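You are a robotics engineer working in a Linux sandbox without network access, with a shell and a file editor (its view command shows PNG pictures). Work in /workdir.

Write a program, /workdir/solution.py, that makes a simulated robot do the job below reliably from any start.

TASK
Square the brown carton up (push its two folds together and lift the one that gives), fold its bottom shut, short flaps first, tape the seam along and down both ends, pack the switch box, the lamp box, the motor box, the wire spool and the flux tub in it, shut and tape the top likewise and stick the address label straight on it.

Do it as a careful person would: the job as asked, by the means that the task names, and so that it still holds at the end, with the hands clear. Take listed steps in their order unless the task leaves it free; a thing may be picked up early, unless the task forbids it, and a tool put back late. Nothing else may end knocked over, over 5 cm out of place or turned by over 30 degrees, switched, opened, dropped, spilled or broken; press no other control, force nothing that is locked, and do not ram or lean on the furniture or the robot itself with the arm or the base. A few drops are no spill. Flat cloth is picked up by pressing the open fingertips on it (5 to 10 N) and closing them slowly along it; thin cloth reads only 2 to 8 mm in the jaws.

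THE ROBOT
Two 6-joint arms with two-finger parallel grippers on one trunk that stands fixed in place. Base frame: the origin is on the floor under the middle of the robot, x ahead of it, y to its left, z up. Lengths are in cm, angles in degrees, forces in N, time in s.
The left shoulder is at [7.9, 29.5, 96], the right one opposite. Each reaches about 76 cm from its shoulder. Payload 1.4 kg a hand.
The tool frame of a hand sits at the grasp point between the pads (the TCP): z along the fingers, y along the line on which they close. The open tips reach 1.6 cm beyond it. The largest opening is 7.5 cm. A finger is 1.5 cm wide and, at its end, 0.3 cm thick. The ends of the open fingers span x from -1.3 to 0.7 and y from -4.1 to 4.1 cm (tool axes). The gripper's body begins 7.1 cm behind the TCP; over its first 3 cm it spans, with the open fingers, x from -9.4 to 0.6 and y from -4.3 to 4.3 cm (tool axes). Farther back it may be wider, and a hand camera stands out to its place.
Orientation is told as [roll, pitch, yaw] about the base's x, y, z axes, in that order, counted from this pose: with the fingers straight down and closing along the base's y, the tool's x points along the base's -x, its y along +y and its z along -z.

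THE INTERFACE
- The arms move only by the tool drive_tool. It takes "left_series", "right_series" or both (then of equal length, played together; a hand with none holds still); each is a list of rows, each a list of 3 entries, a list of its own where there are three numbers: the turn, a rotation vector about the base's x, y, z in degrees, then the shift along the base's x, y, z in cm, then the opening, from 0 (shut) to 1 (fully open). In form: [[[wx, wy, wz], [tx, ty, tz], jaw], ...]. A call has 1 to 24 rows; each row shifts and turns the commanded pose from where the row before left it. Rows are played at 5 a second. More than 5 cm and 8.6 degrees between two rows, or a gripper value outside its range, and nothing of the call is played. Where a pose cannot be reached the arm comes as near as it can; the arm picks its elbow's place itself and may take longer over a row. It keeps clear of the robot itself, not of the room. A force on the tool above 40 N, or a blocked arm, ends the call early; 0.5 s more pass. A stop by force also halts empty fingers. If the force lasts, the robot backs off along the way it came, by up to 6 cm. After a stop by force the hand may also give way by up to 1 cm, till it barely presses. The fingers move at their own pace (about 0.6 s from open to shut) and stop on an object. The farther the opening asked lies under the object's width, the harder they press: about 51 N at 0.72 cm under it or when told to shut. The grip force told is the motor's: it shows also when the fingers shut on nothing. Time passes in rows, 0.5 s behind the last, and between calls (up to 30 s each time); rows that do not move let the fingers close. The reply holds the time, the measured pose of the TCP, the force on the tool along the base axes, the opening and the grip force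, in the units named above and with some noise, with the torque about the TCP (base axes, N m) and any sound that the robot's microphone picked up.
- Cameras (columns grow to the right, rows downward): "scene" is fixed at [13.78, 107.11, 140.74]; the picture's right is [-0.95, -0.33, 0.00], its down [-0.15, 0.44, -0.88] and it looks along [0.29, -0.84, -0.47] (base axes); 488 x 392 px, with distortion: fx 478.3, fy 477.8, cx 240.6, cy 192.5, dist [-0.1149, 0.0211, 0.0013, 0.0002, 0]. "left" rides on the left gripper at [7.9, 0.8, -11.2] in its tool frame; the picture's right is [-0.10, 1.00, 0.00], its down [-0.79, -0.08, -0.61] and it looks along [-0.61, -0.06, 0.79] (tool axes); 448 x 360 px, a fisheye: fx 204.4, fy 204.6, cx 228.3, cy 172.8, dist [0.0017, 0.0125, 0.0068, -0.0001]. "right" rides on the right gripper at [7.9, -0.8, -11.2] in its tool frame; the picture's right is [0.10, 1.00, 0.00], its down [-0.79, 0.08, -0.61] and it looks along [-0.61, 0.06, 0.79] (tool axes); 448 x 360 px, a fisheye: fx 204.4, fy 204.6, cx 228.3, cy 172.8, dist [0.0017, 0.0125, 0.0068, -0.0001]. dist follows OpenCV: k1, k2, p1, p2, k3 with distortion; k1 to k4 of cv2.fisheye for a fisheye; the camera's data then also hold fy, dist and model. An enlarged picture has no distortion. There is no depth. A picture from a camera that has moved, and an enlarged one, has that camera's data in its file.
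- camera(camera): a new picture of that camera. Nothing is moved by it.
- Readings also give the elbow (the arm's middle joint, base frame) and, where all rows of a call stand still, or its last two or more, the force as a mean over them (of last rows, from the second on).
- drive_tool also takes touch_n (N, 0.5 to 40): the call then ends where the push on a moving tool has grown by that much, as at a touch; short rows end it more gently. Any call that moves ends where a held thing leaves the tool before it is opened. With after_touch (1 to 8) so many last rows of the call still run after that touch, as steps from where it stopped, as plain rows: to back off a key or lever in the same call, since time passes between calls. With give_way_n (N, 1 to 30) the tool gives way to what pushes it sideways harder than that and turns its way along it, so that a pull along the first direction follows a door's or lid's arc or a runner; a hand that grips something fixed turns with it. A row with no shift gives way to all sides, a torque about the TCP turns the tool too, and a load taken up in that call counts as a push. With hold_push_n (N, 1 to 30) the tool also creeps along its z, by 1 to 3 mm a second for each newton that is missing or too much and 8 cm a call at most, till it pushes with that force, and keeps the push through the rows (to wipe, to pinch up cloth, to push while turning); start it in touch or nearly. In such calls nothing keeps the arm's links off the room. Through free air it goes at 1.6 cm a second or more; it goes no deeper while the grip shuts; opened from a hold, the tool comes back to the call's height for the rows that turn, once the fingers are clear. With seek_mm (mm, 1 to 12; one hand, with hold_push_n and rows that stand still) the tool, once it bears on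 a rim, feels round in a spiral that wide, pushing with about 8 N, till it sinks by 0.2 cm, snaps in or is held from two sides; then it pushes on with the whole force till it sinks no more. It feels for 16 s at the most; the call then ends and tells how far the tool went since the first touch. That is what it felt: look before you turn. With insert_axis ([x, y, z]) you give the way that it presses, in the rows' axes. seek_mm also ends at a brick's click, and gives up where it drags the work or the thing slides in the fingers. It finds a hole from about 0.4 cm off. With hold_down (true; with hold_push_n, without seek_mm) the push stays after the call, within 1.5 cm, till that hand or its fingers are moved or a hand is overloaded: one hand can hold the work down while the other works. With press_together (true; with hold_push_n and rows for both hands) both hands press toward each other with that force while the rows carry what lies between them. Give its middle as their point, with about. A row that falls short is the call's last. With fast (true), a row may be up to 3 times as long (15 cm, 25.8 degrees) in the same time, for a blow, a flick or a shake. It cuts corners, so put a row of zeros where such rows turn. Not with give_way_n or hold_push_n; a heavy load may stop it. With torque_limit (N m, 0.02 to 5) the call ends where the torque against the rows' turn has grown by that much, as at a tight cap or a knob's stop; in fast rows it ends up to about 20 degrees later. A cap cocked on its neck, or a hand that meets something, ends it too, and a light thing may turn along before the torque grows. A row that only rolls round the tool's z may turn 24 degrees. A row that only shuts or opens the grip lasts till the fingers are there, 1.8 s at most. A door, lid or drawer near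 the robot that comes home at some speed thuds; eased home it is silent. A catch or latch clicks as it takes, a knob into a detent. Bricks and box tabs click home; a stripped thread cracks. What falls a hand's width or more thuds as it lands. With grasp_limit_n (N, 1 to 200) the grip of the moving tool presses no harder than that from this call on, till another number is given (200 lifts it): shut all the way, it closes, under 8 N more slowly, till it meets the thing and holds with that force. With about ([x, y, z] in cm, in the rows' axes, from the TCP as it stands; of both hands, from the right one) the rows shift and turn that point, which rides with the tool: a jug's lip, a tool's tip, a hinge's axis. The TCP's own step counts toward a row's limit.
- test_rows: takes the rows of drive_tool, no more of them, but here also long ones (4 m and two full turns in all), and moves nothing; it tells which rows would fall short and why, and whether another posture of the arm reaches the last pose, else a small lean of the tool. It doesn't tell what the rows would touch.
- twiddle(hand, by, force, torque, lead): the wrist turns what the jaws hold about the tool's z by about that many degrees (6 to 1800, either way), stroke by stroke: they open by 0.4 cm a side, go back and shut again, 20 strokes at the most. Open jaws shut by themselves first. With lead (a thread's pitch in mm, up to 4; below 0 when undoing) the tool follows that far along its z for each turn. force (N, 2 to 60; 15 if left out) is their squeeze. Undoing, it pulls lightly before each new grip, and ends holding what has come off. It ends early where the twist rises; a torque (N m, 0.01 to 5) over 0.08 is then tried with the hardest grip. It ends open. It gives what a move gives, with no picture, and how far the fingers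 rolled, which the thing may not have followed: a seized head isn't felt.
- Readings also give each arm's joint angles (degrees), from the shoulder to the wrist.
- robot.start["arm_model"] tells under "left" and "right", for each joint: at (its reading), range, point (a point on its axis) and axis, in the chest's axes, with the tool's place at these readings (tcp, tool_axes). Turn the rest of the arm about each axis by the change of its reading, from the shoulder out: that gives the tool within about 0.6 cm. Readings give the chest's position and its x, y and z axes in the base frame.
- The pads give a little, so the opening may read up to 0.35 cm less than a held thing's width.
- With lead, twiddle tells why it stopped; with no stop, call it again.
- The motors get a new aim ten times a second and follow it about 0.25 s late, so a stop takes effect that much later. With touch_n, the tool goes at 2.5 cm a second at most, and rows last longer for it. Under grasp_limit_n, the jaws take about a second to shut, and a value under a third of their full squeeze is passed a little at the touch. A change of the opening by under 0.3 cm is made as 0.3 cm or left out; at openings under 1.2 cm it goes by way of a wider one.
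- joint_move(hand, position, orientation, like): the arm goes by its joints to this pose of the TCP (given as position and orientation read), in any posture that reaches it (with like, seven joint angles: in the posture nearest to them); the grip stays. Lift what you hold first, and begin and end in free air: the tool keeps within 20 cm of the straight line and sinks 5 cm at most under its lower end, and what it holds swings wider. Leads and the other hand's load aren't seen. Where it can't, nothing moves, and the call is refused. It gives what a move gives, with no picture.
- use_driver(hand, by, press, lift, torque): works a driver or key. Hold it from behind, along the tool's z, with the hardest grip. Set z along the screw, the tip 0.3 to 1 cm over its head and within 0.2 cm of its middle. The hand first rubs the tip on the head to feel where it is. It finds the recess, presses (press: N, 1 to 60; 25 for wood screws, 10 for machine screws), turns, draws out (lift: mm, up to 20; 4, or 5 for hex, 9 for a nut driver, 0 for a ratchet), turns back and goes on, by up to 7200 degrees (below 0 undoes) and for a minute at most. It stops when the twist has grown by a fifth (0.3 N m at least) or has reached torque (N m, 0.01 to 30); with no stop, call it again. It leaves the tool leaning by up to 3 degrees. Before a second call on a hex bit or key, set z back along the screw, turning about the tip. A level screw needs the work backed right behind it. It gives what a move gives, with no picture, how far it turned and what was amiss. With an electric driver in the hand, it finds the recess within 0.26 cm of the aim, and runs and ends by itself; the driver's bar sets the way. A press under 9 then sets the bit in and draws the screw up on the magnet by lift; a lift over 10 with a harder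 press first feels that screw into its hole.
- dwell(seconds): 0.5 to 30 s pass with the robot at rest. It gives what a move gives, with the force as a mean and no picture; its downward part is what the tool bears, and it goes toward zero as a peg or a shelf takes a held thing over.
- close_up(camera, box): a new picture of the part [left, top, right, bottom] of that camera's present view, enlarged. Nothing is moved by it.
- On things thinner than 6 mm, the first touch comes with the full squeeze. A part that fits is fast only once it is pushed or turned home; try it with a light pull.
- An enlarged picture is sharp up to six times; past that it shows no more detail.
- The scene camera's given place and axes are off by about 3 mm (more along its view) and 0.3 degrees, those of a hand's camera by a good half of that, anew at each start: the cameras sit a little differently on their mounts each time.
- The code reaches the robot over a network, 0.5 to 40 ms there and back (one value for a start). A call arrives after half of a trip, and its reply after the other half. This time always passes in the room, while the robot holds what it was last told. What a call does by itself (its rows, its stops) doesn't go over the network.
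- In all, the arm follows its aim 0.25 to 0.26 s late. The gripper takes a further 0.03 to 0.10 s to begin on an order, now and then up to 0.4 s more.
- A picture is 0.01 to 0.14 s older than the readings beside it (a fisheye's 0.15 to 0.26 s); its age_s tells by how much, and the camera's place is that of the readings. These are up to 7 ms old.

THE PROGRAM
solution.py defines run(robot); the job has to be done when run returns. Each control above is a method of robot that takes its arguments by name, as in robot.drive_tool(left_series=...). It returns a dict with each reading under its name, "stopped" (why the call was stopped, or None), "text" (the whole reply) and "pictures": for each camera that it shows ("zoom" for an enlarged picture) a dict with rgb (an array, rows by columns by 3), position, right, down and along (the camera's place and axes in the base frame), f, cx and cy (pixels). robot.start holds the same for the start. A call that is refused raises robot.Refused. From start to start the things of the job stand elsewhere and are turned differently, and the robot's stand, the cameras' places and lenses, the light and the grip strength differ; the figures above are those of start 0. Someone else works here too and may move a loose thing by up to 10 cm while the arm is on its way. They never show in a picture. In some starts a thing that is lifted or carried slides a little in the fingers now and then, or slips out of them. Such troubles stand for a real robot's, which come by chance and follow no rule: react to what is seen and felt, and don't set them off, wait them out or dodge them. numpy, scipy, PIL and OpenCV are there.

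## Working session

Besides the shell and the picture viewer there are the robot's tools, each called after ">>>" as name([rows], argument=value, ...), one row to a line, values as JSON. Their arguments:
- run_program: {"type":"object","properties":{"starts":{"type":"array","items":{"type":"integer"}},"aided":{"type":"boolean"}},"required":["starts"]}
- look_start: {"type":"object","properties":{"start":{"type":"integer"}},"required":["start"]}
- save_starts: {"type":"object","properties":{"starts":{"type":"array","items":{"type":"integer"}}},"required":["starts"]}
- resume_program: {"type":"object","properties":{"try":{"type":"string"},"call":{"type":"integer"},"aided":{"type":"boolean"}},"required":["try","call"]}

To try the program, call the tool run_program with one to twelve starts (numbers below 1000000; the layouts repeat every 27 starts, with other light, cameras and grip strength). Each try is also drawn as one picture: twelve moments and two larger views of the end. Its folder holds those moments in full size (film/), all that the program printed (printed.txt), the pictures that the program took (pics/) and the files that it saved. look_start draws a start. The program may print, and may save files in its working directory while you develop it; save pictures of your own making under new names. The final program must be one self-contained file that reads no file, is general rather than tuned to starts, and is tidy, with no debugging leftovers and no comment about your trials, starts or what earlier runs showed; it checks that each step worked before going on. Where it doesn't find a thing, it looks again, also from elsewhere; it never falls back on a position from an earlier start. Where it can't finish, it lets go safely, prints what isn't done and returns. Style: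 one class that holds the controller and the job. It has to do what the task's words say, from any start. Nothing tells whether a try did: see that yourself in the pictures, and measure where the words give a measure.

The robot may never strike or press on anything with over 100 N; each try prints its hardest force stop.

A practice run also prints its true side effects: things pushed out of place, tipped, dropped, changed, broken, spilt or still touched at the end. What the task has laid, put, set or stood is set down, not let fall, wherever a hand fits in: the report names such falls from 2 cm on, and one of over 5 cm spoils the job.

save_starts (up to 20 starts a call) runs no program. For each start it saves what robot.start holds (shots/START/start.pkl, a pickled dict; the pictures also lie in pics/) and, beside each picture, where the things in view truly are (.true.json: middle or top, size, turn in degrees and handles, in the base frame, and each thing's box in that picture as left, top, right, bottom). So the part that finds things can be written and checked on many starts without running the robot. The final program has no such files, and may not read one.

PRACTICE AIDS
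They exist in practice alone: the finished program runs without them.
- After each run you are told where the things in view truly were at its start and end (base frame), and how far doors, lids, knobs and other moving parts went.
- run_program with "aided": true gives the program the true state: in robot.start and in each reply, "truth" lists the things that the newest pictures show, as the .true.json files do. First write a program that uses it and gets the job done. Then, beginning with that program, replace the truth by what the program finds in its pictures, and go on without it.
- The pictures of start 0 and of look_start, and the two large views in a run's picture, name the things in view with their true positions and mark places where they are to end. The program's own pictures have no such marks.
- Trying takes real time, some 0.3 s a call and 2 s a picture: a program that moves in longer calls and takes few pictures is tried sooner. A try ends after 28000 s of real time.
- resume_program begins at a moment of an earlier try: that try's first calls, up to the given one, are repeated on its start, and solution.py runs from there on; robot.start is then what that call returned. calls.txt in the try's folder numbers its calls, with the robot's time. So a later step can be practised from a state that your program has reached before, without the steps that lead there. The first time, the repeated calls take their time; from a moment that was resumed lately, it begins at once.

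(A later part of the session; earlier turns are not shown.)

>>> run_program(starts=[43221,45922,48623,51320,54000,56708,59425,62107])

```text
start 43221: the program ran to its end; ended at 1353 s after 674 calls; force stops 0; side effects: none; picture: runs/135_start43221/film.png
truly, at the start (base frame, cm): brown carton middle [52.6, 23.8, 74.2], turned -74.0 degrees; switch box middle [43.3, 49.7, 75.6], turned 2.0 degrees; brown carton inside top [47.8, 22.5, 81.8], turned -74.0 degrees; lamp box middle [39.6, 58.2, 75.7], turned 91.0 degrees; motor box middle [47.2, 57.6, 76.1], turned 86.0 degrees; wire spool middle [39.2, 42.2, 75.8], turned 179.0 degrees; flux tub middle [47.2, 42.3, 76.3], turned -1.0 degrees; address label middle [55.0, -29.8, 81.5], turned -109.0 degrees; brown carton back bottom flap middle [47.7, 6.9, 75.1], turned to 0.0 degrees (shut 90.0, open 0.0); brown carton front bottom flap middle [43.6, 21.3, 74.2], turned to 0.0 degrees (shut 90.0, open 0.0); brown carton left bottom flap middle [43.1, 24.3, 74.8], turned to 0.0 degrees (shut 90.0, open 0.0); blue tape gun middle [48.3, -10.7, 76.9], turned 7.0 degrees; brown carton back wall middle [56.7, 9.4, 75.1], turned to 178.0 degrees (shut 90.0, open 0.0); order tray middle [43.3, 50.2, 74.6], turned -1.0 degrees; brown carton left wall middle [51.8, 26.7, 74.8], turned to 2.0 degrees (shut 90.0, open 0.0); brown carton back top flap middle [65.7, 12.0, 75.1], turned to 0.0 degrees (shut 90.0, open 0.0)
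truly, at the end (base frame, cm): brown carton middle [54.6, 17.4, 79.7], turned -33.0 degrees; address label middle [48.1, 6.7, 85.5], turned -121.0 degrees; order tray middle [43.3, 50.2, 74.6], turned -1.0 degrees; brown carton left wall middle [41.7, 16.6, 79.7], turned to 87.4 degrees (shut 90.0, open 0.0); brown carton left top flap middle [45.0, 14.6, 84.8], turned to 91.5 degrees (shut 90.0, open 0.0); label feeder middle [58.6, -31.0, 77.7], turned -109.0 degrees; brown carton front top flap middle [52.5, 14.2, 85.3], turned to 90.1 degrees (shut 90.0, open 0.0); brown carton back top flap middle [48.9, 7.4, 85.3], turned to 90.1 degrees (shut 90.0, open 0.0); blue tape gun middle [47.1, -11.7, 76.9], turned 7.0 degrees; brown carton front bottom flap middle [52.5, 14.2, 74.2], turned to 90.0 degrees (shut 90.0, open 0.0)
truly, parts that move: brown carton back bottom flap turns from 90 (shut) to 0 (open) degrees: 0 at the start, -13.8 to 90.3 on the way, 90 at the end; brown carton front bottom flap turns from 90 (shut) to 0 (open) degrees: 0 at the start, -2.7 to 90.3 on the way, 90 at the end; brown carton left bottom flap turns from 90 (shut) to 0 (open) degrees: 0 at the start, 0 to 157.2 on the way, 89.7 at the end; brown carton back wall turns from 90 (shut) to 0 (open) degrees: 178 at the start, 45 to 178 on the way, 92.6 at the end; brown carton left wall turns from 90 (shut) to 0 (open) degrees: 2 at the start, 2 to 135 on the way, 87.4 at the end; brown carton back top flap turns from 90 (shut) to 0 (open) degrees: 0 at the start, -1.6 to 90.4 on the way, 90.1 at the end; brown carton left top flap turns from 90 (shut) to 0 (open) degrees: 0 at the start, -81 to 162.8 on the way, 91.5 at the end; brown carton front top flap turns from 90 (shut) to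 0 (open) degrees: 0 at the start, -16.3 to 90.4 on the way, 90.1 at the end
The label sits 1 degrees off straight.
The carton is packed, taped and labelled.

start 45922: the program ran to its end; ended at 1371 s after 682 calls; force stops 0; side effects: none; picture: runs/135_start45922/film.png
truly, at the start (base frame, cm): switch box middle [54.5, 40.5, 75.6], turned -87.0 degrees; brown carton inside top [47.1, 15.9, 81.8], turned -88.0 degrees; lamp box middle [63.0, 44.3, 75.7], turned 2.0 degrees; motor box middle [62.5, 36.7, 76.1], turned -3.0 degrees; wire spool middle [47.0, 44.5, 75.8], turned 90.0 degrees; flux tub middle [47.2, 36.5, 76.3], turned -90.0 degrees; address label middle [63.9, -36.3, 81.5], turned -100.0 degrees; brown carton back bottom flap middle [43.2, 0.8, 75.1], turned to 0.0 degrees (shut 90.0, open 0.0); brown carton front bottom flap middle [42.7, 15.7, 74.2], turned to 0.0 degrees (shut 90.0, open 0.0); brown carton back wall middle [52.6, 1.1, 75.1], turned to 178.0 degrees (shut 90.0, open 0.0); brown carton left bottom flap middle [43.0, 18.8, 74.8], turned to 0.0 degrees (shut 90.0, open 0.0); blue tape gun middle [55.1, -18.0, 76.9], turned 7.0 degrees; brown carton left wall middle [52.0, 19.1, 74.8], turned to 2.0 degrees (shut 90.0, open 0.0); brown carton back top flap middle [62.0, 1.4, 75.1], turned to 0.0 degrees (shut 90.0, open 0.0); order tray middle [55.0, 40.5, 74.6], turned -90.0 degrees
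truly, at the end (base frame, cm): brown carton middle [48.5, 7.2, 79.7], turned -34.0 degrees; address label middle [41.7, -2.5, 85.5], turned -123.0 degrees; order tray middle [55.0, 40.5, 74.6], turned -90.0 degrees; brown carton left wall middle [35.6, 6.7, 79.7], turned to 87.4 degrees (shut 90.0, open 0.0); brown carton left top flap middle [38.8, 4.7, 84.8], turned to 91.2 degrees (shut 90.0, open 0.0); brown carton back wall middle [40.4, -5.8, 79.7], turned to 92.6 degrees (shut 90.0, open 0.0); blue tape gun middle [54.4, -18.4, 76.9], turned 6.0 degrees; brown carton back top flap middle [42.5, -2.7, 85.3], turned to 90.2 degrees (shut 90.0, open 0.0); brown carton front top flap middle [46.3, 4.0, 85.3], turned to 90.1 degrees (shut 90.0, open 0.0); label feeder middle [67.7, -37.0, 77.7], turned -100.0 degrees
truly, parts that move: brown carton back bottom flap turns from 90 (shut) to 0 (open) degrees: 0 at the start, -15.1 to 90.5 on the way, 90 at the end; brown carton front bottom flap turns from 90 (shut) to 0 (open) degrees: 0 at the start, -1.5 to 90.4 on the way, 90 at the end; brown carton back wall turns from 90 (shut) to 0 (open) degrees: 178 at the start, 45 to 178 on the way, 92.6 at the end; brown carton left bottom flap turns from 90 (shut) to 0 (open) degrees: 0 at the start, 0 to 154.5 on the way, 89.7 at the end; brown carton left wall turns from 90 (shut) to 0 (open) degrees: 2 at the start, 2 to 135 on the way, 87.4 at the end; brown carton back top flap turns from 90 (shut) to 0 (open) degrees: 0 at the start, -1.9 to 90.4 on the way, 90.2 at the end; brown carton left top flap turns from 90 (shut) to 0 (open) degrees: 0 at the start, -77.9 to 162.8 on the way, 91.2 at the end; brown carton front top flap turns from 90 (shut) to 0 (open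) degrees: 0 at the start, -17.5 to 90.3 on the way, 90.1 at the end
The label sits 1 degrees off straight.
The carton is packed, taped and labelled.

start 48623: the program ran to its end; ended at 1481 s after 751 calls; force stops 1, the hardest at 40 N; side effects: none; picture: runs/135_start48623/film.png
truly, at the start (base frame, cm): brown carton middle [47.7, 24.4, 74.2], turned -90.0 degrees; switch box middle [49.5, 45.5, 75.6], turned -87.0 degrees; brown carton inside top [42.8, 24.3, 81.8], turned -90.0 degrees; lamp box middle [58.0, 49.3, 75.7], turned 2.0 degrees; motor box middle [57.5, 41.7, 76.1], turned -3.0 degrees; wire spool middle [42.0, 49.5, 75.8], turned 90.0 degrees; flux tub middle [42.2, 41.5, 76.3], turned -90.0 degrees; address label middle [60.5, -29.7, 81.5], turned -123.0 degrees; brown carton back bottom flap middle [38.4, 9.3, 75.1], turned to 0.0 degrees (shut 90.0, open 0.0); brown carton back wall middle [47.8, 9.4, 75.1], turned to 178.0 degrees (shut 90.0, open 0.0); brown carton front bottom flap middle [38.3, 24.3, 74.2], turned to 0.0 degrees (shut 90.0, open 0.0); brown carton left bottom flap middle [38.7, 27.3, 74.8], turned to 0.0 degrees (shut 90.0, open 0.0); blue tape gun middle [52.2, -11.3, 76.9], turned 17.0 degrees; brown carton back top flap middle [57.2, 9.4, 75.1], turned to 0.0 degrees (shut 90.0, open 0.0); brown carton left wall middle [47.7, 27.4, 74.8], turned to 2.0 degrees (shut 90.0, open 0.0); brown carton front top flap middle [57.1, 24.4, 74.2], turned to 0.0 degrees (shut 90.0, open 0.0)
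truly, at the end (base frame, cm): brown carton middle [54.2, 18.2, 79.7], turned -31.0 degrees; address label middle [48.3, 8.1, 85.5], turned -121.0 degrees; order tray middle [50.0, 45.5, 74.6], turned -90.0 degrees; brown carton left wall middle [41.4, 17.0, 79.7], turned to 87.4 degrees (shut 90.0, open 0.0); brown carton left top flap middle [44.7, 15.2, 84.9], turned to 90.5 degrees (shut 90.0, open 0.0); brown carton front top flap middle [52.3, 15.0, 85.3], turned to 90.1 degrees (shut 90.0, open 0.0); brown carton back top flap middle [48.8, 8.0, 85.3], turned to 90.1 degrees (shut 90.0, open 0.0); label feeder middle [63.7, -31.8, 77.7], turned -123.0 degrees; blue tape gun middle [50.8, -12.1, 76.9], turned 17.0 degrees
truly, parts that move: brown carton back bottom flap turns from 90 (shut) to 0 (open) degrees: 0 at the start, -14.4 to 90.4 on the way, 90 at the end; brown carton back wall turns from 90 (shut) to 0 (open) degrees: 178 at the start, 45 to 178 on the way, 92.6 at the end; brown carton front bottom flap turns from 90 (shut) to 0 (open) degrees: 0 at the start, -2 to 90.4 on the way, 90 at the end; brown carton left bottom flap turns from 90 (shut) to 0 (open) degrees: 0 at the start, 0 to 155.5 on the way, 89.7 at the end; brown carton back top flap turns from 90 (shut) to 0 (open) degrees: 0 at the start, -1.3 to 90.4 on the way, 90.1 at the end; brown carton left wall turns from 90 (shut) to 0 (open) degrees: 2 at the start, 2 to 135 on the way, 87.4 at the end; brown carton front top flap turns from 90 (shut) to 0 (open) degrees: 0 at the start, -14.5 to 90.3 on the way, 90.1 at the end; brown carton left top flap turns from 90 (shut) to 0 (open) degrees: 0 at the start, -81.6 to 161.5 on the way, 90.5 at the end
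The label sits 0 degrees off straight.
Trouble in putting the gun back: no way is free for the right hand.
While letting go: an arm was stopped: stopped in row 1 (right hand): the force on the tool passed its limit at 40 N (the readings are from after the stop); the commanded pose is now the measured one.
While letting go: the tape gun has turned in the fingers.
Trouble in putting the gun back: the tape gun has turned in the fingers.
The carton is packed, taped and labelled.

start 51320: the program ran to its end; ended at 1531 s after 787 calls; force stops 0; side effects: none; picture: runs/135_start51320/film.png
truly, at the start (base frame, cm): brown carton middle [42.2, 5.7, 74.2], turned -92.0 degrees; switch box middle [44.5, 30.5, 75.6], turned -87.0 degrees; brown carton inside top [37.2, 5.9, 81.8], turned -92.0 degrees; lamp box middle [53.0, 34.3, 75.7], turned 2.0 degrees; motor box middle [52.5, 26.7, 76.1], turned -3.0 degrees; wire spool middle [37.0, 34.5, 75.8], turned 90.0 degrees; flux tub middle [37.2, 26.5, 76.3], turned -90.0 degrees; address label middle [43.7, -46.0, 81.5], turned -113.0 degrees; brown carton back bottom flap middle [32.2, -8.9, 75.1], turned to 0.0 degrees (shut 90.0, open 0.0); order tray middle [45.0, 30.5, 74.6], turned -90.0 degrees; brown carton front bottom flap middle [32.8, 6.1, 74.2], turned to 0.0 degrees (shut 90.0, open 0.0); brown carton back wall middle [41.6, -9.3, 75.1], turned to 178.0 degrees (shut 90.0, open 0.0); brown carton left bottom flap middle [33.3, 9.0, 74.8], turned to 0.0 degrees (shut 90.0, open 0.0); brown carton left wall middle [42.3, 8.7, 74.8], turned to 2.0 degrees (shut 90.0, open 0.0); brown carton back top flap middle [51.0, -9.7, 75.1], turned to 0.0 degrees (shut 90.0, open 0.0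); brown carton left top flap middle [51.3, 8.4, 74.8], turned to 0.0 degrees (shut 90.0, open 0.0)
truly, at the end (base frame, cm): brown carton middle [47.0, 6.6, 79.7], turned -33.0 degrees; address label middle [40.8, -3.5, 85.5], turned -121.0 degrees; label feeder middle [47.2, -47.4, 77.7], turned -113.0 degrees; order tray middle [45.0, 30.5, 74.6], turned -90.0 degrees; blue tape gun middle [45.1, -27.2, 76.9], turned 12.0 degrees; orange t-shirt middle [58.9, 54.7, 77.1], its own corners (two of the hem, then the upper outer ends) [[62.1, 55.8, 74.9], [59.5, 56.5, 74.1], [53.1, 63.3, 74.1], [61.6, 44.7, 74.2]], the middle of its top edge [54.5, 53.0, 74.2], 21% lying open; brown carton left wall middle [34.1, 5.8, 79.7], turned to 87.5 degrees (shut 90.0, open 0.0); brown carton back wall middle [39.2, -6.6, 79.7], turned to 92.5 degrees (shut 90.0, open 0.0); brown carton left top flap middle [37.4, 3.9, 84.8], turned to 92.2 degrees (shut 90.0, open 0.0); brown carton back top flap middle [41.3, -3.4, 85.3], turned to 90.2 degrees (shut 90.0, open 0.0); brown carton front top flap middle [44.9, 3.4, 85.3], turned to 90.2 degrees (shut 90.0, open 0.0); brown carton right top flap middle [48.8, -3.8, 84.8], turned to 92.0 degrees (shut 90.0, open 0.0)
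truly, parts that move: brown carton back bottom flap turns from 90 (shut) to 0 (open) degrees: 0 at the start, -14.8 to 90.3 on the way, 90 at the end; brown carton front bottom flap turns from 90 (shut) to 0 (open) degrees: 0 at the start, -1.7 to 90.4 on the way, 90 at the end; brown carton back wall turns from 90 (shut) to 0 (open) degrees: 178 at the start, 45 to 178 on the way, 92.5 at the end; brown carton left bottom flap turns from 90 (shut) to 0 (open) degrees: 0 at the start, 0 to 157.9 on the way, 89.7 at the end; brown carton left wall turns from 90 (shut) to 0 (open) degrees: 2 at the start, 2 to 135 on the way, 87.5 at the end; brown carton back top flap turns from 90 (shut) to 0 (open) degrees: 0 at the start, -1.2 to 90.4 on the way, 90.2 at the end; brown carton left top flap turns from 90 (shut) to 0 (open) degrees: 0 at the start, -81.1 to 163 on the way, 92.2 at the end; brown carton front top flap turns from 90 (shut) to 0 (open) degrees: 0 at the start, -14.7 to 90.4 on the way, 90.2 at the end
The label sits 1 degrees off straight.
The carton is packed, taped and labelled.

start 54000: the program ran to its end; ended at 1385 s after 713 calls; force stops 0; side effects: none; picture: runs/135_start54000/film.png
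truly, at the start (base frame, cm): brown carton middle [52.1, 1.3, 74.2], turned -116.0 degrees; switch box middle [52.9, 26.2, 75.6], turned -85.0 degrees; brown carton inside top [47.6, 3.5, 81.8], turned -116.0 degrees; lamp box middle [61.2, 30.3, 75.7], turned 4.0 degrees; motor box middle [61.0, 22.7, 76.1], turned -1.0 degrees; wire spool middle [45.2, 29.8, 75.8], turned 92.0 degrees; flux tub middle [45.8, 21.8, 76.3], turned -88.0 degrees; address label middle [52.0, -51.2, 81.5], turned -97.0 degrees; brown carton back bottom flap middle [37.0, -8.0, 75.1], turned to 0.0 degrees (shut 90.0, open 0.0); brown carton right bottom flap middle [36.0, -10.9, 74.4], turned to -0.0 degrees (shut 90.0, open 0.0); brown carton back wall middle [45.4, -12.2, 75.1], turned to 178.0 degrees (shut 90.0, open 0.0); brown carton front bottom flap middle [43.7, 5.4, 74.2], turned to 0.0 degrees (shut 90.0, open 0.0); brown carton back top flap middle [53.8, -16.3, 75.1], turned to 0.0 degrees (shut 90.0, open 0.0); brown carton left bottom flap middle [45.4, 8.0, 74.8], turned to 0.0 degrees (shut 90.0, open 0.0); brown carton left wall middle [53.4, 4.0, 74.8], turned to 2.0 degrees (shut 90.0, open 0.0); brown carton front top flap middle [60.5, -2.9, 74.2], turned to 0.0 degrees (shut 90.0, open 0.0)
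truly, at the end (base frame, cm): brown carton middle [48.2, 3.3, 79.7], turned -35.0 degrees; address label middle [41.5, -6.5, 85.5], turned -123.0 degrees; label feeder middle [55.8, -51.7, 77.7], turned -96.0 degrees; blue tape gun middle [55.5, -31.7, 76.9], turned 5.0 degrees; order tray middle [53.4, 26.2, 74.6], turned -88.0 degrees; brown carton back wall middle [39.9, -9.7, 79.7], turned to 92.6 degrees (shut 90.0, open 0.0); brown carton back top flap middle [42.1, -6.6, 85.3], turned to 90.1 degrees (shut 90.0, open 0.0); brown carton right top flap middle [49.6, -7.3, 84.8], turned to 91.1 degrees (shut 90.0, open 0.0); brown carton left wall middle [35.3, 2.9, 79.7], turned to 87.4 degrees (shut 90.0, open 0.0); brown carton left top flap middle [38.5, 0.9, 84.8], turned to 92.4 degrees (shut 90.0, open 0.0); brown carton right wall middle [52.8, -9.3, 79.7], turned to 87.4 degrees (shut 90.0, open 0.0)
truly, parts that move: brown carton back bottom flap turns from 90 (shut) to 0 (open) degrees: 0 at the start, -14.3 to 90.3 on the way, 90 at the end; brown carton right bottom flap turns from 90 (shut) to 0 (open) degrees: -0 at the start, -0 to 163.4 on the way, 89.7 at the end; brown carton back wall turns from 90 (shut) to 0 (open) degrees: 178 at the start, 45 to 178 on the way, 92.6 at the end; brown carton front bottom flap turns from 90 (shut) to 0 (open) degrees: 0 at the start, -2.4 to 90.3 on the way, 90 at the end; brown carton back top flap turns from 90 (shut) to 0 (open) degrees: 0 at the start, -0.9 to 90.4 on the way, 90.1 at the end; brown carton left bottom flap turns from 90 (shut) to 0 (open) degrees: 0 at the start, 0 to 154.4 on the way, 89.7 at the end; brown carton left wall turns from 90 (shut) to 0 (open) degrees: 2 at the start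, 2 to 135 on the way, 87.4 at the end; brown carton front top flap turns from 90 (shut) to 0 (open) degrees: 0 at the start, -17.2 to 90.4 on the way, 90.1 at the end
The label sits 2 degrees off straight.
The carton is packed, taped and labelled.

start 56708: the program ran to its end; ended at 1504 s after 750 calls; force stops 0; side effects: none; picture: runs/135_start56708/film.png
truly, at the start (base frame, cm): brown carton middle [40.2, 18.9, 74.2], turned -78.0 degrees; switch box middle [39.0, 41.3, 75.6], turned -87.0 degrees; brown carton inside top [35.4, 17.9, 81.8], turned -78.0 degrees; lamp box middle [47.5, 45.1, 75.7], turned 2.0 degrees; motor box middle [47.0, 37.5, 76.1], turned -3.0 degrees; wire spool middle [31.5, 45.3, 75.8], turned 90.0 degrees; flux tub middle [31.8, 37.3, 76.3], turned -90.0 degrees; address label middle [40.6, -37.5, 81.5], turned -69.0 degrees; brown carton back bottom flap middle [34.1, 2.3, 75.1], turned to 0.0 degrees (shut 90.0, open 0.0); brown carton back wall middle [43.3, 4.2, 75.1], turned to 178.0 degrees (shut 90.0, open 0.0); brown carton front bottom flap middle [31.0, 17.0, 74.2], turned to 0.0 degrees (shut 90.0, open 0.0); brown carton left bottom flap middle [30.8, 20.0, 74.8], turned to 0.0 degrees (shut 90.0, open 0.0); blue tape gun middle [38.0, -14.3, 76.9], turned -4.0 degrees; brown carton left wall middle [39.6, 21.9, 74.8], turned to 2.0 degrees (shut 90.0, open 0.0); brown carton back top flap middle [52.5, 6.2, 75.1], turned to 0.0 degrees (shut 90.0, open 0.0); brown carton front top flap middle [49.4, 20.8, 74.2], turned to 0.0 degrees (shut 90.0, open 0.0)
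truly, at the end (base frame, cm): brown carton middle [48.5, 11.8, 79.7], turned -29.0 degrees; address label middle [42.6, 1.2, 85.5], turned -119.0 degrees; label feeder middle [44.2, -36.2, 77.7], turned -69.0 degrees; order tray middle [39.5, 41.3, 74.6], turned -90.0 degrees; blue tape gun middle [36.9, -14.6, 76.9], turned -4.0 degrees; brown carton left top flap middle [39.2, 8.4, 84.8], turned to 91.5 degrees (shut 90.0, open 0.0); brown carton left wall middle [35.8, 10.1, 79.7], turned to 87.4 degrees (shut 90.0, open 0.0); brown carton front top flap middle [46.7, 8.5, 85.3], turned to 90.1 degrees (shut 90.0, open 0.0); orange t-shirt middle [53.9, 64.7, 77.1], its own corners (two of the hem, then the upper outer ends) [[57.1, 65.8, 74.9], [54.5, 66.5, 74.1], [48.1, 73.3, 74.1], [56.6, 54.7, 74.2]], the middle of its top edge [49.5, 63.0, 74.2], 21% lying open; brown carton back top flap middle [43.6, 1.4, 85.3], turned to 90.0 degrees (shut 90.0, open 0.0)
truly, parts that move: brown carton back bottom flap turns from 90 (shut) to 0 (open) degrees: 0 at the start, -15.6 to 90.4 on the way, 89.9 at the end; brown carton back wall turns from 90 (shut) to 0 (open) degrees: 178 at the start, 45 to 178 on the way, 92.6 at the end; brown carton front bottom flap turns from 90 (shut) to 0 (open) degrees: 0 at the start, -2.4 to 90.4 on the way, 89.9 at the end; brown carton left bottom flap turns from 90 (shut) to 0 (open) degrees: 0 at the start, 0 to 157 on the way, 89.7 at the end; brown carton left wall turns from 90 (shut) to 0 (open) degrees: 2 at the start, 2 to 135 on the way, 87.4 at the end; brown carton back top flap turns from 90 (shut) to 0 (open) degrees: 0 at the start, -1.2 to 90.4 on the way, 90 at the end; brown carton front top flap turns from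 90 (shut) to 0 (open) degrees: 0 at the start, -14.8 to 90.4 on the way, 90.1 at the end; brown carton left top flap turns from 90 (shut) to 0 (open) degrees: 0 at the start, -80.1 to 162.6 on the way, 91.5 at the end
The label sits 0 degrees off straight.
The carton is packed, taped and labelled.

start 59425: the program ran to its end; ended at 1433 s after 721 calls; force stops 0; side effects: none; picture: runs/135_start59425/film.png
truly, at the start (base frame, cm): brown carton middle [47.0, 21.5, 74.2], turned -90.0 degrees; switch box middle [45.9, 44.7, 75.6], turned -73.0 degrees; brown carton inside top [42.0, 21.5, 81.8], turned -90.0 degrees; lamp box middle [53.2, 50.4, 75.7], turned 16.0 degrees; motor box middle [54.6, 42.9, 76.1], turned 11.0 degrees; wire spool middle [37.7, 46.7, 75.8], turned 104.0 degrees; flux tub middle [39.8, 39.0, 76.3], turned -76.0 degrees; address label middle [47.9, -33.8, 81.5], turned -64.0 degrees; brown carton back bottom flap middle [37.6, 6.5, 75.1], turned to 0.0 degrees (shut 90.0, open 0.0); brown carton back wall middle [47.0, 6.5, 75.1], turned to 178.0 degrees (shut 90.0, open 0.0); brown carton front bottom flap middle [37.6, 21.5, 74.2], turned to 0.0 degrees (shut 90.0, open 0.0); brown carton left bottom flap middle [38.0, 24.5, 74.8], turned to 0.0 degrees (shut 90.0, open 0.0); blue tape gun middle [48.1, -11.0, 76.9], turned 4.0 degrees; brown carton left wall middle [47.0, 24.5, 74.8], turned to 2.0 degrees (shut 90.0, open 0.0); brown carton back top flap middle [56.4, 6.5, 75.1], turned to 0.0 degrees (shut 90.0, open 0.0); order tray middle [46.4, 44.8, 74.6], turned -76.0 degrees
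truly, at the end (base frame, cm): brown carton middle [49.0, 16.2, 79.7], turned -21.0 degrees; address label middle [44.9, 5.2, 85.5], turned -111.0 degrees; order tray middle [46.4, 44.8, 74.6], turned -76.0 degrees; label feeder middle [51.4, -32.1, 77.7], turned -64.0 degrees; brown carton left top flap middle [40.1, 11.6, 84.8], turned to 91.7 degrees (shut 90.0, open 0.0); brown carton left wall middle [36.5, 12.8, 79.7], turned to 87.4 degrees (shut 90.0, open 0.0); brown carton front top flap middle [47.6, 12.6, 85.3], turned to 90.1 degrees (shut 90.0, open 0.0); brown carton back top flap middle [45.4, 5.2, 85.3], turned to 90.1 degrees (shut 90.0, open 0.0); brown carton front bottom flap middle [47.6, 12.6, 74.2], turned to 90.0 degrees (shut 90.0, open 0.0); blue tape gun middle [46.7, -11.7, 76.9], turned 5.0 degrees
truly, parts that move: brown carton back bottom flap turns from 90 (shut) to 0 (open) degrees: 0 at the start, -14.5 to 90.4 on the way, 89.9 at the end; brown carton back wall turns from 90 (shut) to 0 (open) degrees: 178 at the start, 45 to 178 on the way, 92.6 at the end; brown carton front bottom flap turns from 90 (shut) to 0 (open) degrees: 0 at the start, -1.8 to 90.3 on the way, 90 at the end; brown carton left bottom flap turns from 90 (shut) to 0 (open) degrees: 0 at the start, 0 to 153.4 on the way, 89.7 at the end; brown carton left wall turns from 90 (shut) to 0 (open) degrees: 2 at the start, 2 to 135 on the way, 87.4 at the end; brown carton back top flap turns from 90 (shut) to 0 (open) degrees: 0 at the start, -0.8 to 90.4 on the way, 90.1 at the end; brown carton left top flap turns from 90 (shut) to 0 (open) degrees: 0 at the start, -80.3 to 164.5 on the way, 91.7 at the end; brown carton front top flap turns from 90 (shut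) to 0 (open) degrees: 0 at the start, -18.2 to 90.4 on the way, 90.1 at the end
The label sits 0 degrees off straight.
The carton is packed, taped and labelled.

start 62107: the program ran to its end; ended at 1429 s after 715 calls; force stops 0; side effects: none; picture: runs/135_start62107/film.png
truly, at the start (base frame, cm): brown carton middle [39.2, 3.6, 74.2], turned -106.0 degrees; switch box middle [38.2, 25.9, 75.6], turned -87.0 degrees; brown carton inside top [34.4, 5.0, 81.8], turned -106.0 degrees; lamp box middle [46.7, 29.6, 75.7], turned 2.0 degrees; motor box middle [46.2, 22.0, 76.1], turned -3.0 degrees; wire spool middle [30.7, 29.9, 75.8], turned 90.0 degrees; flux tub middle [30.9, 21.9, 76.3], turned -90.0 degrees; address label middle [48.1, -51.5, 81.5], turned -92.0 degrees; order tray middle [38.7, 25.9, 74.6], turned -90.0 degrees; blue tape gun middle [42.7, -33.9, 76.9], turned 9.0 degrees; brown carton left bottom flap middle [31.4, 9.0, 74.8], turned to 0.0 degrees (shut 90.0, open 0.0); brown carton left wall middle [40.0, 6.5, 74.8], turned to 2.0 degrees (shut 90.0, open 0.0); brown carton front bottom flap middle [30.2, 6.2, 74.2], turned to 0.0 degrees (shut 90.0, open 0.0); label feeder middle [51.9, -51.7, 77.7], turned -92.0 degrees; brown carton left top flap middle [48.6, 4.0, 74.8], turned to 0.0 degrees (shut 90.0, open 0.0); brown carton front top flap middle [48.2, 1.0, 74.2], turned to 0.0 degrees (shut 90.0, open 0.0)
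truly, at the end (base frame, cm): brown carton middle [44.9, 4.3, 79.7], turned -27.0 degrees; address label middle [39.3, -6.3, 85.5], turned -116.0 degrees; blue tape gun middle [41.1, -33.9, 76.9], turned 8.0 degrees; order tray middle [38.7, 25.9, 74.6], turned -90.0 degrees; label feeder middle [51.9, -51.7, 77.7], turned -92.0 degrees; orange t-shirt middle [53.9, 49.7, 77.1], its own corners (two of the hem, then the upper outer ends) [[57.1, 50.8, 74.9], [54.5, 51.5, 74.1], [48.1, 58.3, 74.1], [56.6, 39.7, 74.2]], the middle of its top edge [49.5, 48.0, 74.2], 21% lying open; brown carton back wall middle [38.4, -9.6, 79.7], turned to 92.6 degrees (shut 90.0, open 0.0); brown carton back top flap middle [40.1, -6.3, 85.3], turned to 90.1 degrees (shut 90.0, open 0.0); brown carton left top flap middle [35.6, 0.6, 84.8], turned to 92.4 degrees (shut 90.0, open 0.0); brown carton right wall middle [51.1, -7.6, 79.7], turned to 87.4 degrees (shut 90.0, open 0.0); brown carton left wall middle [32.1, 2.2, 79.7], turned to 87.4 degrees (shut 90.0, open 0.0)
truly, parts that move: brown carton left bottom flap turns from 90 (shut) to 0 (open) degrees: 0 at the start, 0 to 155.1 on the way, 89.7 at the end; brown carton left wall turns from 90 (shut) to 0 (open) degrees: 2 at the start, 2 to 135 on the way, 87.4 at the end; brown carton front bottom flap turns from 90 (shut) to 0 (open) degrees: 0 at the start, -2.3 to 90.4 on the way, 90.2 at the end; brown carton left top flap turns from 90 (shut) to 0 (open) degrees: 0 at the start, -79.7 to 162.2 on the way, 92.4 at the end; brown carton front top flap turns from 90 (shut) to 0 (open) degrees: 0 at the start, -18 to 90.4 on the way, 90.1 at the end; brown carton right wall turns from 90 (shut) to 0 (open) degrees: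 2 at the start, 2 to 135 on the way, 87.4 at the end; brown carton right top flap turns from 90 (shut) to 0 (open) degrees: -0 at the start, -83.9 to 163.3 on the way, 91.7 at the end; brown carton right bottom flap turns from 90 (shut) to 0 (open) degrees: -0 at the start, -0 to 166.5 on the way, 89.7 at the end
The label sits 1 degrees off straight.
The carton is packed, taped and labelled.
```

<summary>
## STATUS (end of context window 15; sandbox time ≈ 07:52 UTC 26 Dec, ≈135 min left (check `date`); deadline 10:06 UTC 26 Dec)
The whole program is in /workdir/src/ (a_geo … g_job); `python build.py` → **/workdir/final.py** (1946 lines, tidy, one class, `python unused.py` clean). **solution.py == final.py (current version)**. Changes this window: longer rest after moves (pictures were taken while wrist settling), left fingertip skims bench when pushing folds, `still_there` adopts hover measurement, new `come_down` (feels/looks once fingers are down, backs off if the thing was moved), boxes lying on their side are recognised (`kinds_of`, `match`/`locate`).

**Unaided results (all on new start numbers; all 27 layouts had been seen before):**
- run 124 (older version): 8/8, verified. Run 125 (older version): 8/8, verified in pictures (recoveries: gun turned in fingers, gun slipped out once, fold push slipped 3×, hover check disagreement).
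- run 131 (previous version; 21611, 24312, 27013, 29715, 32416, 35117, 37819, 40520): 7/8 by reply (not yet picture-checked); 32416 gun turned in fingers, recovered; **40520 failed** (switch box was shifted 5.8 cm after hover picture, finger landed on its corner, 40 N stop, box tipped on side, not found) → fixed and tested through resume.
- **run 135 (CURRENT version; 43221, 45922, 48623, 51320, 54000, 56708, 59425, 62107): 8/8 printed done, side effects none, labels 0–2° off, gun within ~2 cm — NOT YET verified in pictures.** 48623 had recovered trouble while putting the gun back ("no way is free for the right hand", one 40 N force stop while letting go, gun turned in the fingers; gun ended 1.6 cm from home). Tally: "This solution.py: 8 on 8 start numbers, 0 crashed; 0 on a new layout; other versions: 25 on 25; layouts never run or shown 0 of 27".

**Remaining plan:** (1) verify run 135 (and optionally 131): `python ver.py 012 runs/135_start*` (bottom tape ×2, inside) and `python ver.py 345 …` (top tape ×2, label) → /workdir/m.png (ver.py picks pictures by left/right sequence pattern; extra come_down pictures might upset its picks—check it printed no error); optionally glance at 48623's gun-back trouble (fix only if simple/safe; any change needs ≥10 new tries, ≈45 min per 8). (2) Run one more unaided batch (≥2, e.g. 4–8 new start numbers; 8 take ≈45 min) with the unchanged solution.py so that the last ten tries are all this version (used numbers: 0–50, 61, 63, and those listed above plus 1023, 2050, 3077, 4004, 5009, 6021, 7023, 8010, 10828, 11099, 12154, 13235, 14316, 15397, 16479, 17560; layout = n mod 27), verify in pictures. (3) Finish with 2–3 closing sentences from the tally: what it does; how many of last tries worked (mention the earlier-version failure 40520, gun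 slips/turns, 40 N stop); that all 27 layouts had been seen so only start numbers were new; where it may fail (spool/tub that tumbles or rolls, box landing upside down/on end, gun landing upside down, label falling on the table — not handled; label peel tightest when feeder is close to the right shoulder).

```bash
cd /workdir && cmp final.py solution.py && echo same && ls runs | tail -20 && cat ver.py
```

```text
same
130_start16479
131_start21611
131_start24312
131_start27013
131_start29715
131_start32416
131_start35117
131_start37819
131_start40520
132_start40520
133_start40520
134_start40520
135_start43221
135_start45922
135_start48623
135_start51320
135_start54000
135_start56708
135_start59425
135_start62107
import sys,glob,json,re,numpy as np
from PIL import Image,ImageDraw
def picks(d):
    P=[(f[:-5]+'.png',f.split('_')[-1][0],json.load(open(f))) for f in sorted(glob.glob(d+'/pics/*.json'),key=lambda f:int(f.split('/')[-1].split('_')[0]))]
    P=[(f,h,np.array(j['position'])) for f,h,j in P if 'position' in j]; s=''.join(x[1] for x in P)
    tape=[m.end()-1 for m in re.finditer('r{5,}(lr)+r',s) if m.start()>30 and P[m.end()-1][2][0]>47]
    ins=[i for i,(f,h,p) in enumerate(P) if h=='l' and p[1]<14 and tape[0]<i<tape[-1] and s[i-1]=='l'][-1]
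    bot=[i for i in tape if i<ins][-1]
    return [P[i][0] for i in (bot-2,bot,ins,tape[-1]-2,tape[-1],s.rindex('l'))]
cols=[int(c) for c in sys.argv[1]]; D=sys.argv[2:]; W,H=225,190; per=6//len(cols)
M=Image.new('RGB',(W*6,H*-(-len(D)//per)))
for n,d in enumerate(D):
    p=picks(d); x,y=W*len(cols)*(n%per),H*(n//per)
    for k,c in enumerate(cols): M.paste(Image.open(p[c]).convert('RGB').crop((94,0,364,228)).resize((W,H),Image.LANCZOS),(x+W*k,y))
    ImageDraw.Draw(M).text((x+3,y+3),d.split('_')[-1],fill='yellow')
M.save('m.png')
```

```bash
cd /workdir && export OMP_NUM_THREADS=1 OPENBLAS_NUM_THREADS=1 && python ver.py 012 runs/135_start* && cp m.png m1.png && python ver.py 345 runs/135_start* && cp m.png m2.png; ls runs/135_start48623; tail -40 runs/135_start48623/printed.txt
```

```text
calls.txt
film
film.png
pics
printed.txt
solution.py
The label sits 0 degrees off straight.
Trouble in putting the gun back: no way is free for the right hand.
While letting go: an arm was stopped: stopped in row 1 (right hand): the force on the tool passed its limit at 40 N (the readings are from after the stop); the commanded pose is now the measured one.
While letting go: the tape gun has turned in the fingers.
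Trouble in putting the gun back: the tape gun has turned in the fingers.
The carton is packed, taped and labelled.
```

View /workdir/m1.png

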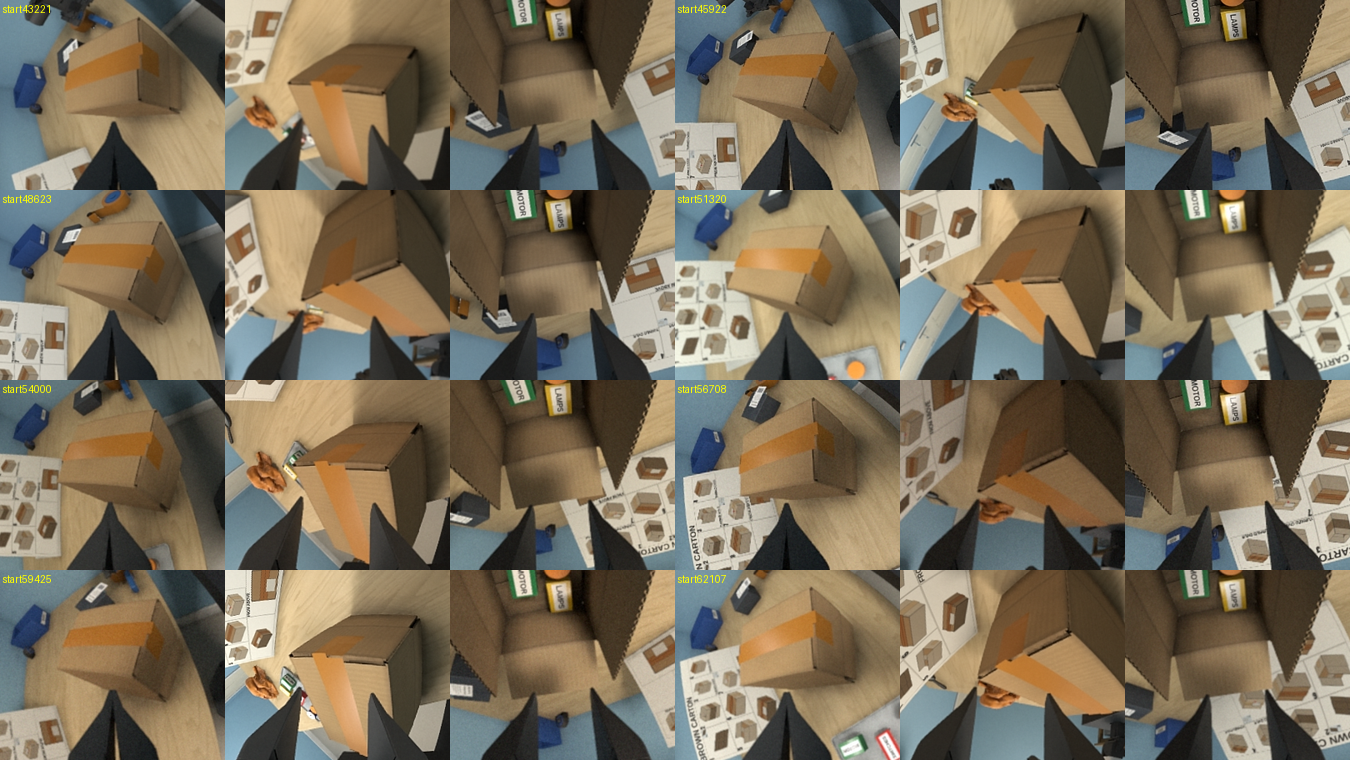

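View /workdir/m2.png

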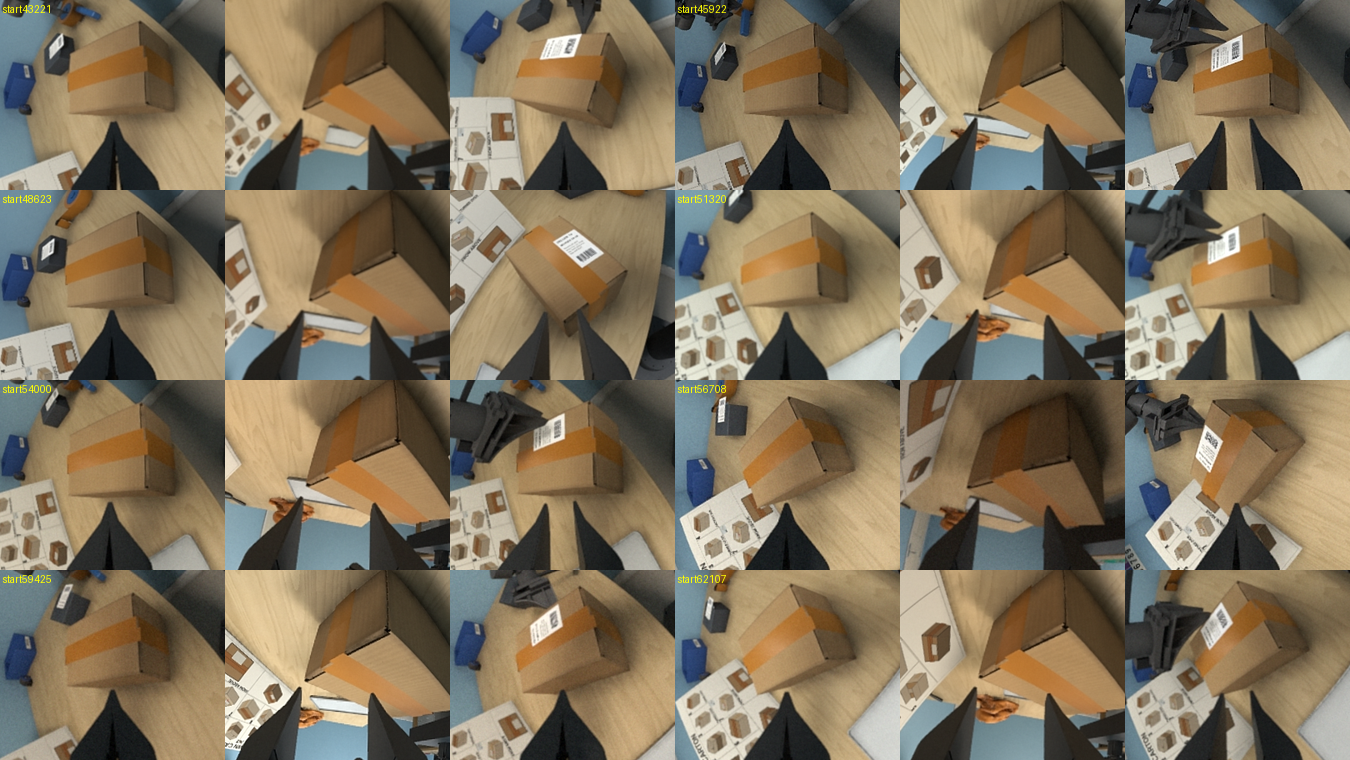

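The first sheet shows the bottom seam taped along and down both ends in all eight tries, with packed things on the carton floor. The second shows the top taped the same way and the label lying square to the seam. Before the next batch I'll look at the gun trouble in 48623.

```bash
cd /workdir && wc -l runs/135_start48623/calls.txt && tail -150 runs/135_start48623/calls.txt | cut -c1-170 | head -100; grep -n "def " final.py | sed -n 1,200p | awk -F'def ' '{printf "%s%s; ", $1, substr($2,1,index($2,"(")-1)}' | tr -s ' '
```

```text
751 runs/135_start48623/calls.txt
602 1209.6 s drive_tool
603 1213.6 s drive_tool
604 1215.1 s drive_tool
605 1215.8 s drive_tool
606 1217.3 s drive_tool
607 1221.1 s drive_tool
608 1225.4 s drive_tool
609 1229.3 s drive_tool
610 1229.3 s camera
611 1232.4 s drive_tool
612 1232.4 s camera
613 1236.4 s drive_tool
614 1237.1 s drive_tool
615 1238.0 s drive_tool
616 1238.8 s drive_tool
617 1240.5 s drive_tool
618 1242.2 s drive_tool
619 1243.1 s drive_tool
620 1244.9 s drive_tool
621 1246.6 s drive_tool
622 1248.3 s drive_tool
623 1250.1 s drive_tool
624 1251.6 s drive_tool
625 1252.9 s drive_tool
626 1254.6 s drive_tool
627 1256.3 s drive_tool
628 1257.2 s drive_tool
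629 1258.5 s drive_tool
630 1260.3 s drive_tool
631 1262.2 s drive_tool
632 1264.0 s drive_tool
633 1266.0 s drive_tool
634 1267.8 s drive_tool
635 1269.5 s drive_tool
636 1271.2 s drive_tool
637 1272.1 s drive_tool
638 1273.8 s drive_tool
639 1275.2 s drive_tool
640 1276.9 s drive_tool
641 1278.6 s drive_tool
642 1279.5 s drive_tool
643 1281.2 s drive_tool
644 1283.0 s drive_tool
645 1283.9 s drive_tool
646 1285.6 s drive_tool
647 1287.3 s drive_tool
648 1288.0 s drive_tool
649 1289.1 s drive_tool
650 1293.2 s drive_tool
651 1293.2 s camera
652 1299.0 s drive_tool
653 1301.5 s drive_tool
654 1301.5 s camera
655 1309.5 s drive_tool
656 1315.0 s drive_tool
657 1316.2 s drive_tool
658 1317.7 s drive_tool
659 1318.8 s drive_tool
660 1320.0 s drive_tool
661 1321.1 s drive_tool
662 1322.3 s drive_tool
663 1323.4 s drive_tool
664 1324.6 s drive_tool
665 1325.7 s drive_tool
666 1327.2 s drive_tool
667 1330.5 s drive_tool
668 1330.5 s camera
669 1334.0 s drive_tool
670 1334.0 s camera
671 1343.2 s drive_tool
672 1347.2 s drive_tool
673 1347.2 s camera
674 1352.0 s drive_tool
675 1352.0 s camera
676 1355.3 s drive_tool
677 1355.3 s camera
678 1357.1 s drive_tool
679 1357.8 s drive_tool
680 1359.5 s drive_tool
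681 1361.1 s drive_tool
682 1361.1 s camera
683 1362.3 s dwell
684 1363.0 s joint_move
685 1364.5 s drive_tool
686 1365.8 s drive_tool
687 1366.8 s dwell
688 1367.5 s joint_move
689 1367.5 s camera
690 1368.7 s drive_tool
691 1371.2 s drive_tool
692 1371.2 s camera
693 1373.2 s drive_tool
694 1374.1 s drive_tool
695 1375.3 s joint_move
696 1376.8 s drive_tool
697 1378.4 s drive_tool
698 1378.4 s camera
699 1384.0 s drive_tool
700 1385.8 s drive_tool
701 1385.8 s camera
21:norm; 25:unit; 30:spin; 45:rpy; 49:rmat; 53:rvec; 57:pose; 64:turn; 68:flat; 72:inv; 77:app; 85:shifted; 89:blend; 93:yaw_of; 97:wrap; 101:zy; 107:zx; 111:grid; 115:span; 128:foot; 132:links; 145:tool_at; 149:joints; 167:moments; 176:own_weight; 182:tip_pose; 186:loaded; 202:hand_balls; 212:arm_balls; 220:box_gap; 225:ball_gap; 230:clearance; 244:make_view; 253:project; 264:sample; 272:free_pixels; 289:plan_points; 302:joint_error; 307:stand_error; 314:true_tool; 318:place_views; 326:grain; 333:landmarks; 348:matches; 362:bearings; 368:misses; 375:tempered; 379:calibrate; 381: errors; 384: residuals; 400:slopes; 407:edge_field; 413:edges; 422:plan_view; 439:line; 446:outline; 452:oblong; 456:circle; 462:carried; 466:in_sight; 481:agreement; 490:rating; 502:fit; 528:likeness; 538:block; 542:placed_blocks; 546:patch; 550:thing; 555:small_box; 562:small_drum; 589:kinds_of; 597:search; 617:match; 634:locate; 641:bench_edges; 658:carton; 663:rim; 669:hinges; 679:plates; 686:flap_axes; 690:carton_lines; 701:flap_angle; 711:moved; 715:fit_carton; 717: settle; 728:search_carton; 739:evidence; 745:tape_shown; 767:reading_for; 775:between; 779:route; 784: free; 787: clear; 819:cramping; 826:place_of; 830:slide_way; 840:orientations; 891:gun_on_carton; 897:lean_of; 901:leaning; 906:swung_grasp; 910: cover; 921:fit_grasp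; 923: seat; 926: model; 933:label_pinch; 938:label_grasp; 944:fit_label; 946: model; 954:load_balls; 958:area_round; 965: __init__; 979: call; 984: read; 987: tool; 990: tip; 993: width; 996: sounds; 999: posture; 1002: reach; 1008: balls; 1011: arm; 1014: things; 1017: room; 1022: play; 1055: settle; 1064: drive; 1068: nudge; 1071: grip; 1075: arrive; 1085: swing; 1100: travel; 1115: retire; 1119: bearing; 1126: lead; 1136: upright_fingers; 1147: see; 1157: look; 1170: find; 1182: glance; 1187: still_there; 1198: come_down; 1209: measure_carton; 1223: survey; 1256: share_out_bench; 1281: take_gun; 1300: check_gun; 1309: put_gun; 1311: lying; 1323: clear_gun_away; 1330: slide_flat; 1346: contact; 1355: push_folds; 1362: stance; 1367: beside; 1380: folds; 1384: pressing; 1403: square_up; 1414: stand_up; 1421: raise_carton; 1427: hold; 1449: true_up; 1467: slide_carton; 1471: contact; 1489: set_carton_right; 1499: on_flaps; 1503: contact; 1509: draw_back; 1512: fold_short_flaps; 1514: stance; 1526: contact; 1542: fold_long_flaps; 1558: spread_short_flaps; 1578: roll; 1588: press_down; 1591: tape; 1604: run_tape; 1644: lay_down; 1652: tip_over; 1657: tilted; 1660: pin; 1682: inside; 1687: plan_pick; 1701: plan_place; 1724: pick; 1742: put_in; 1753: in_carton; 1764: pack; 1778: plan_peel; 1787: peel_label; 1802: over_carton; 1805: take_label; 1820: press_on_label; 1828: stick_label; 1846: press_label; 1859: put_gun_back; 1878: steps; 1887: rise; 1895: free_hand; 1917: let_go; 
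```

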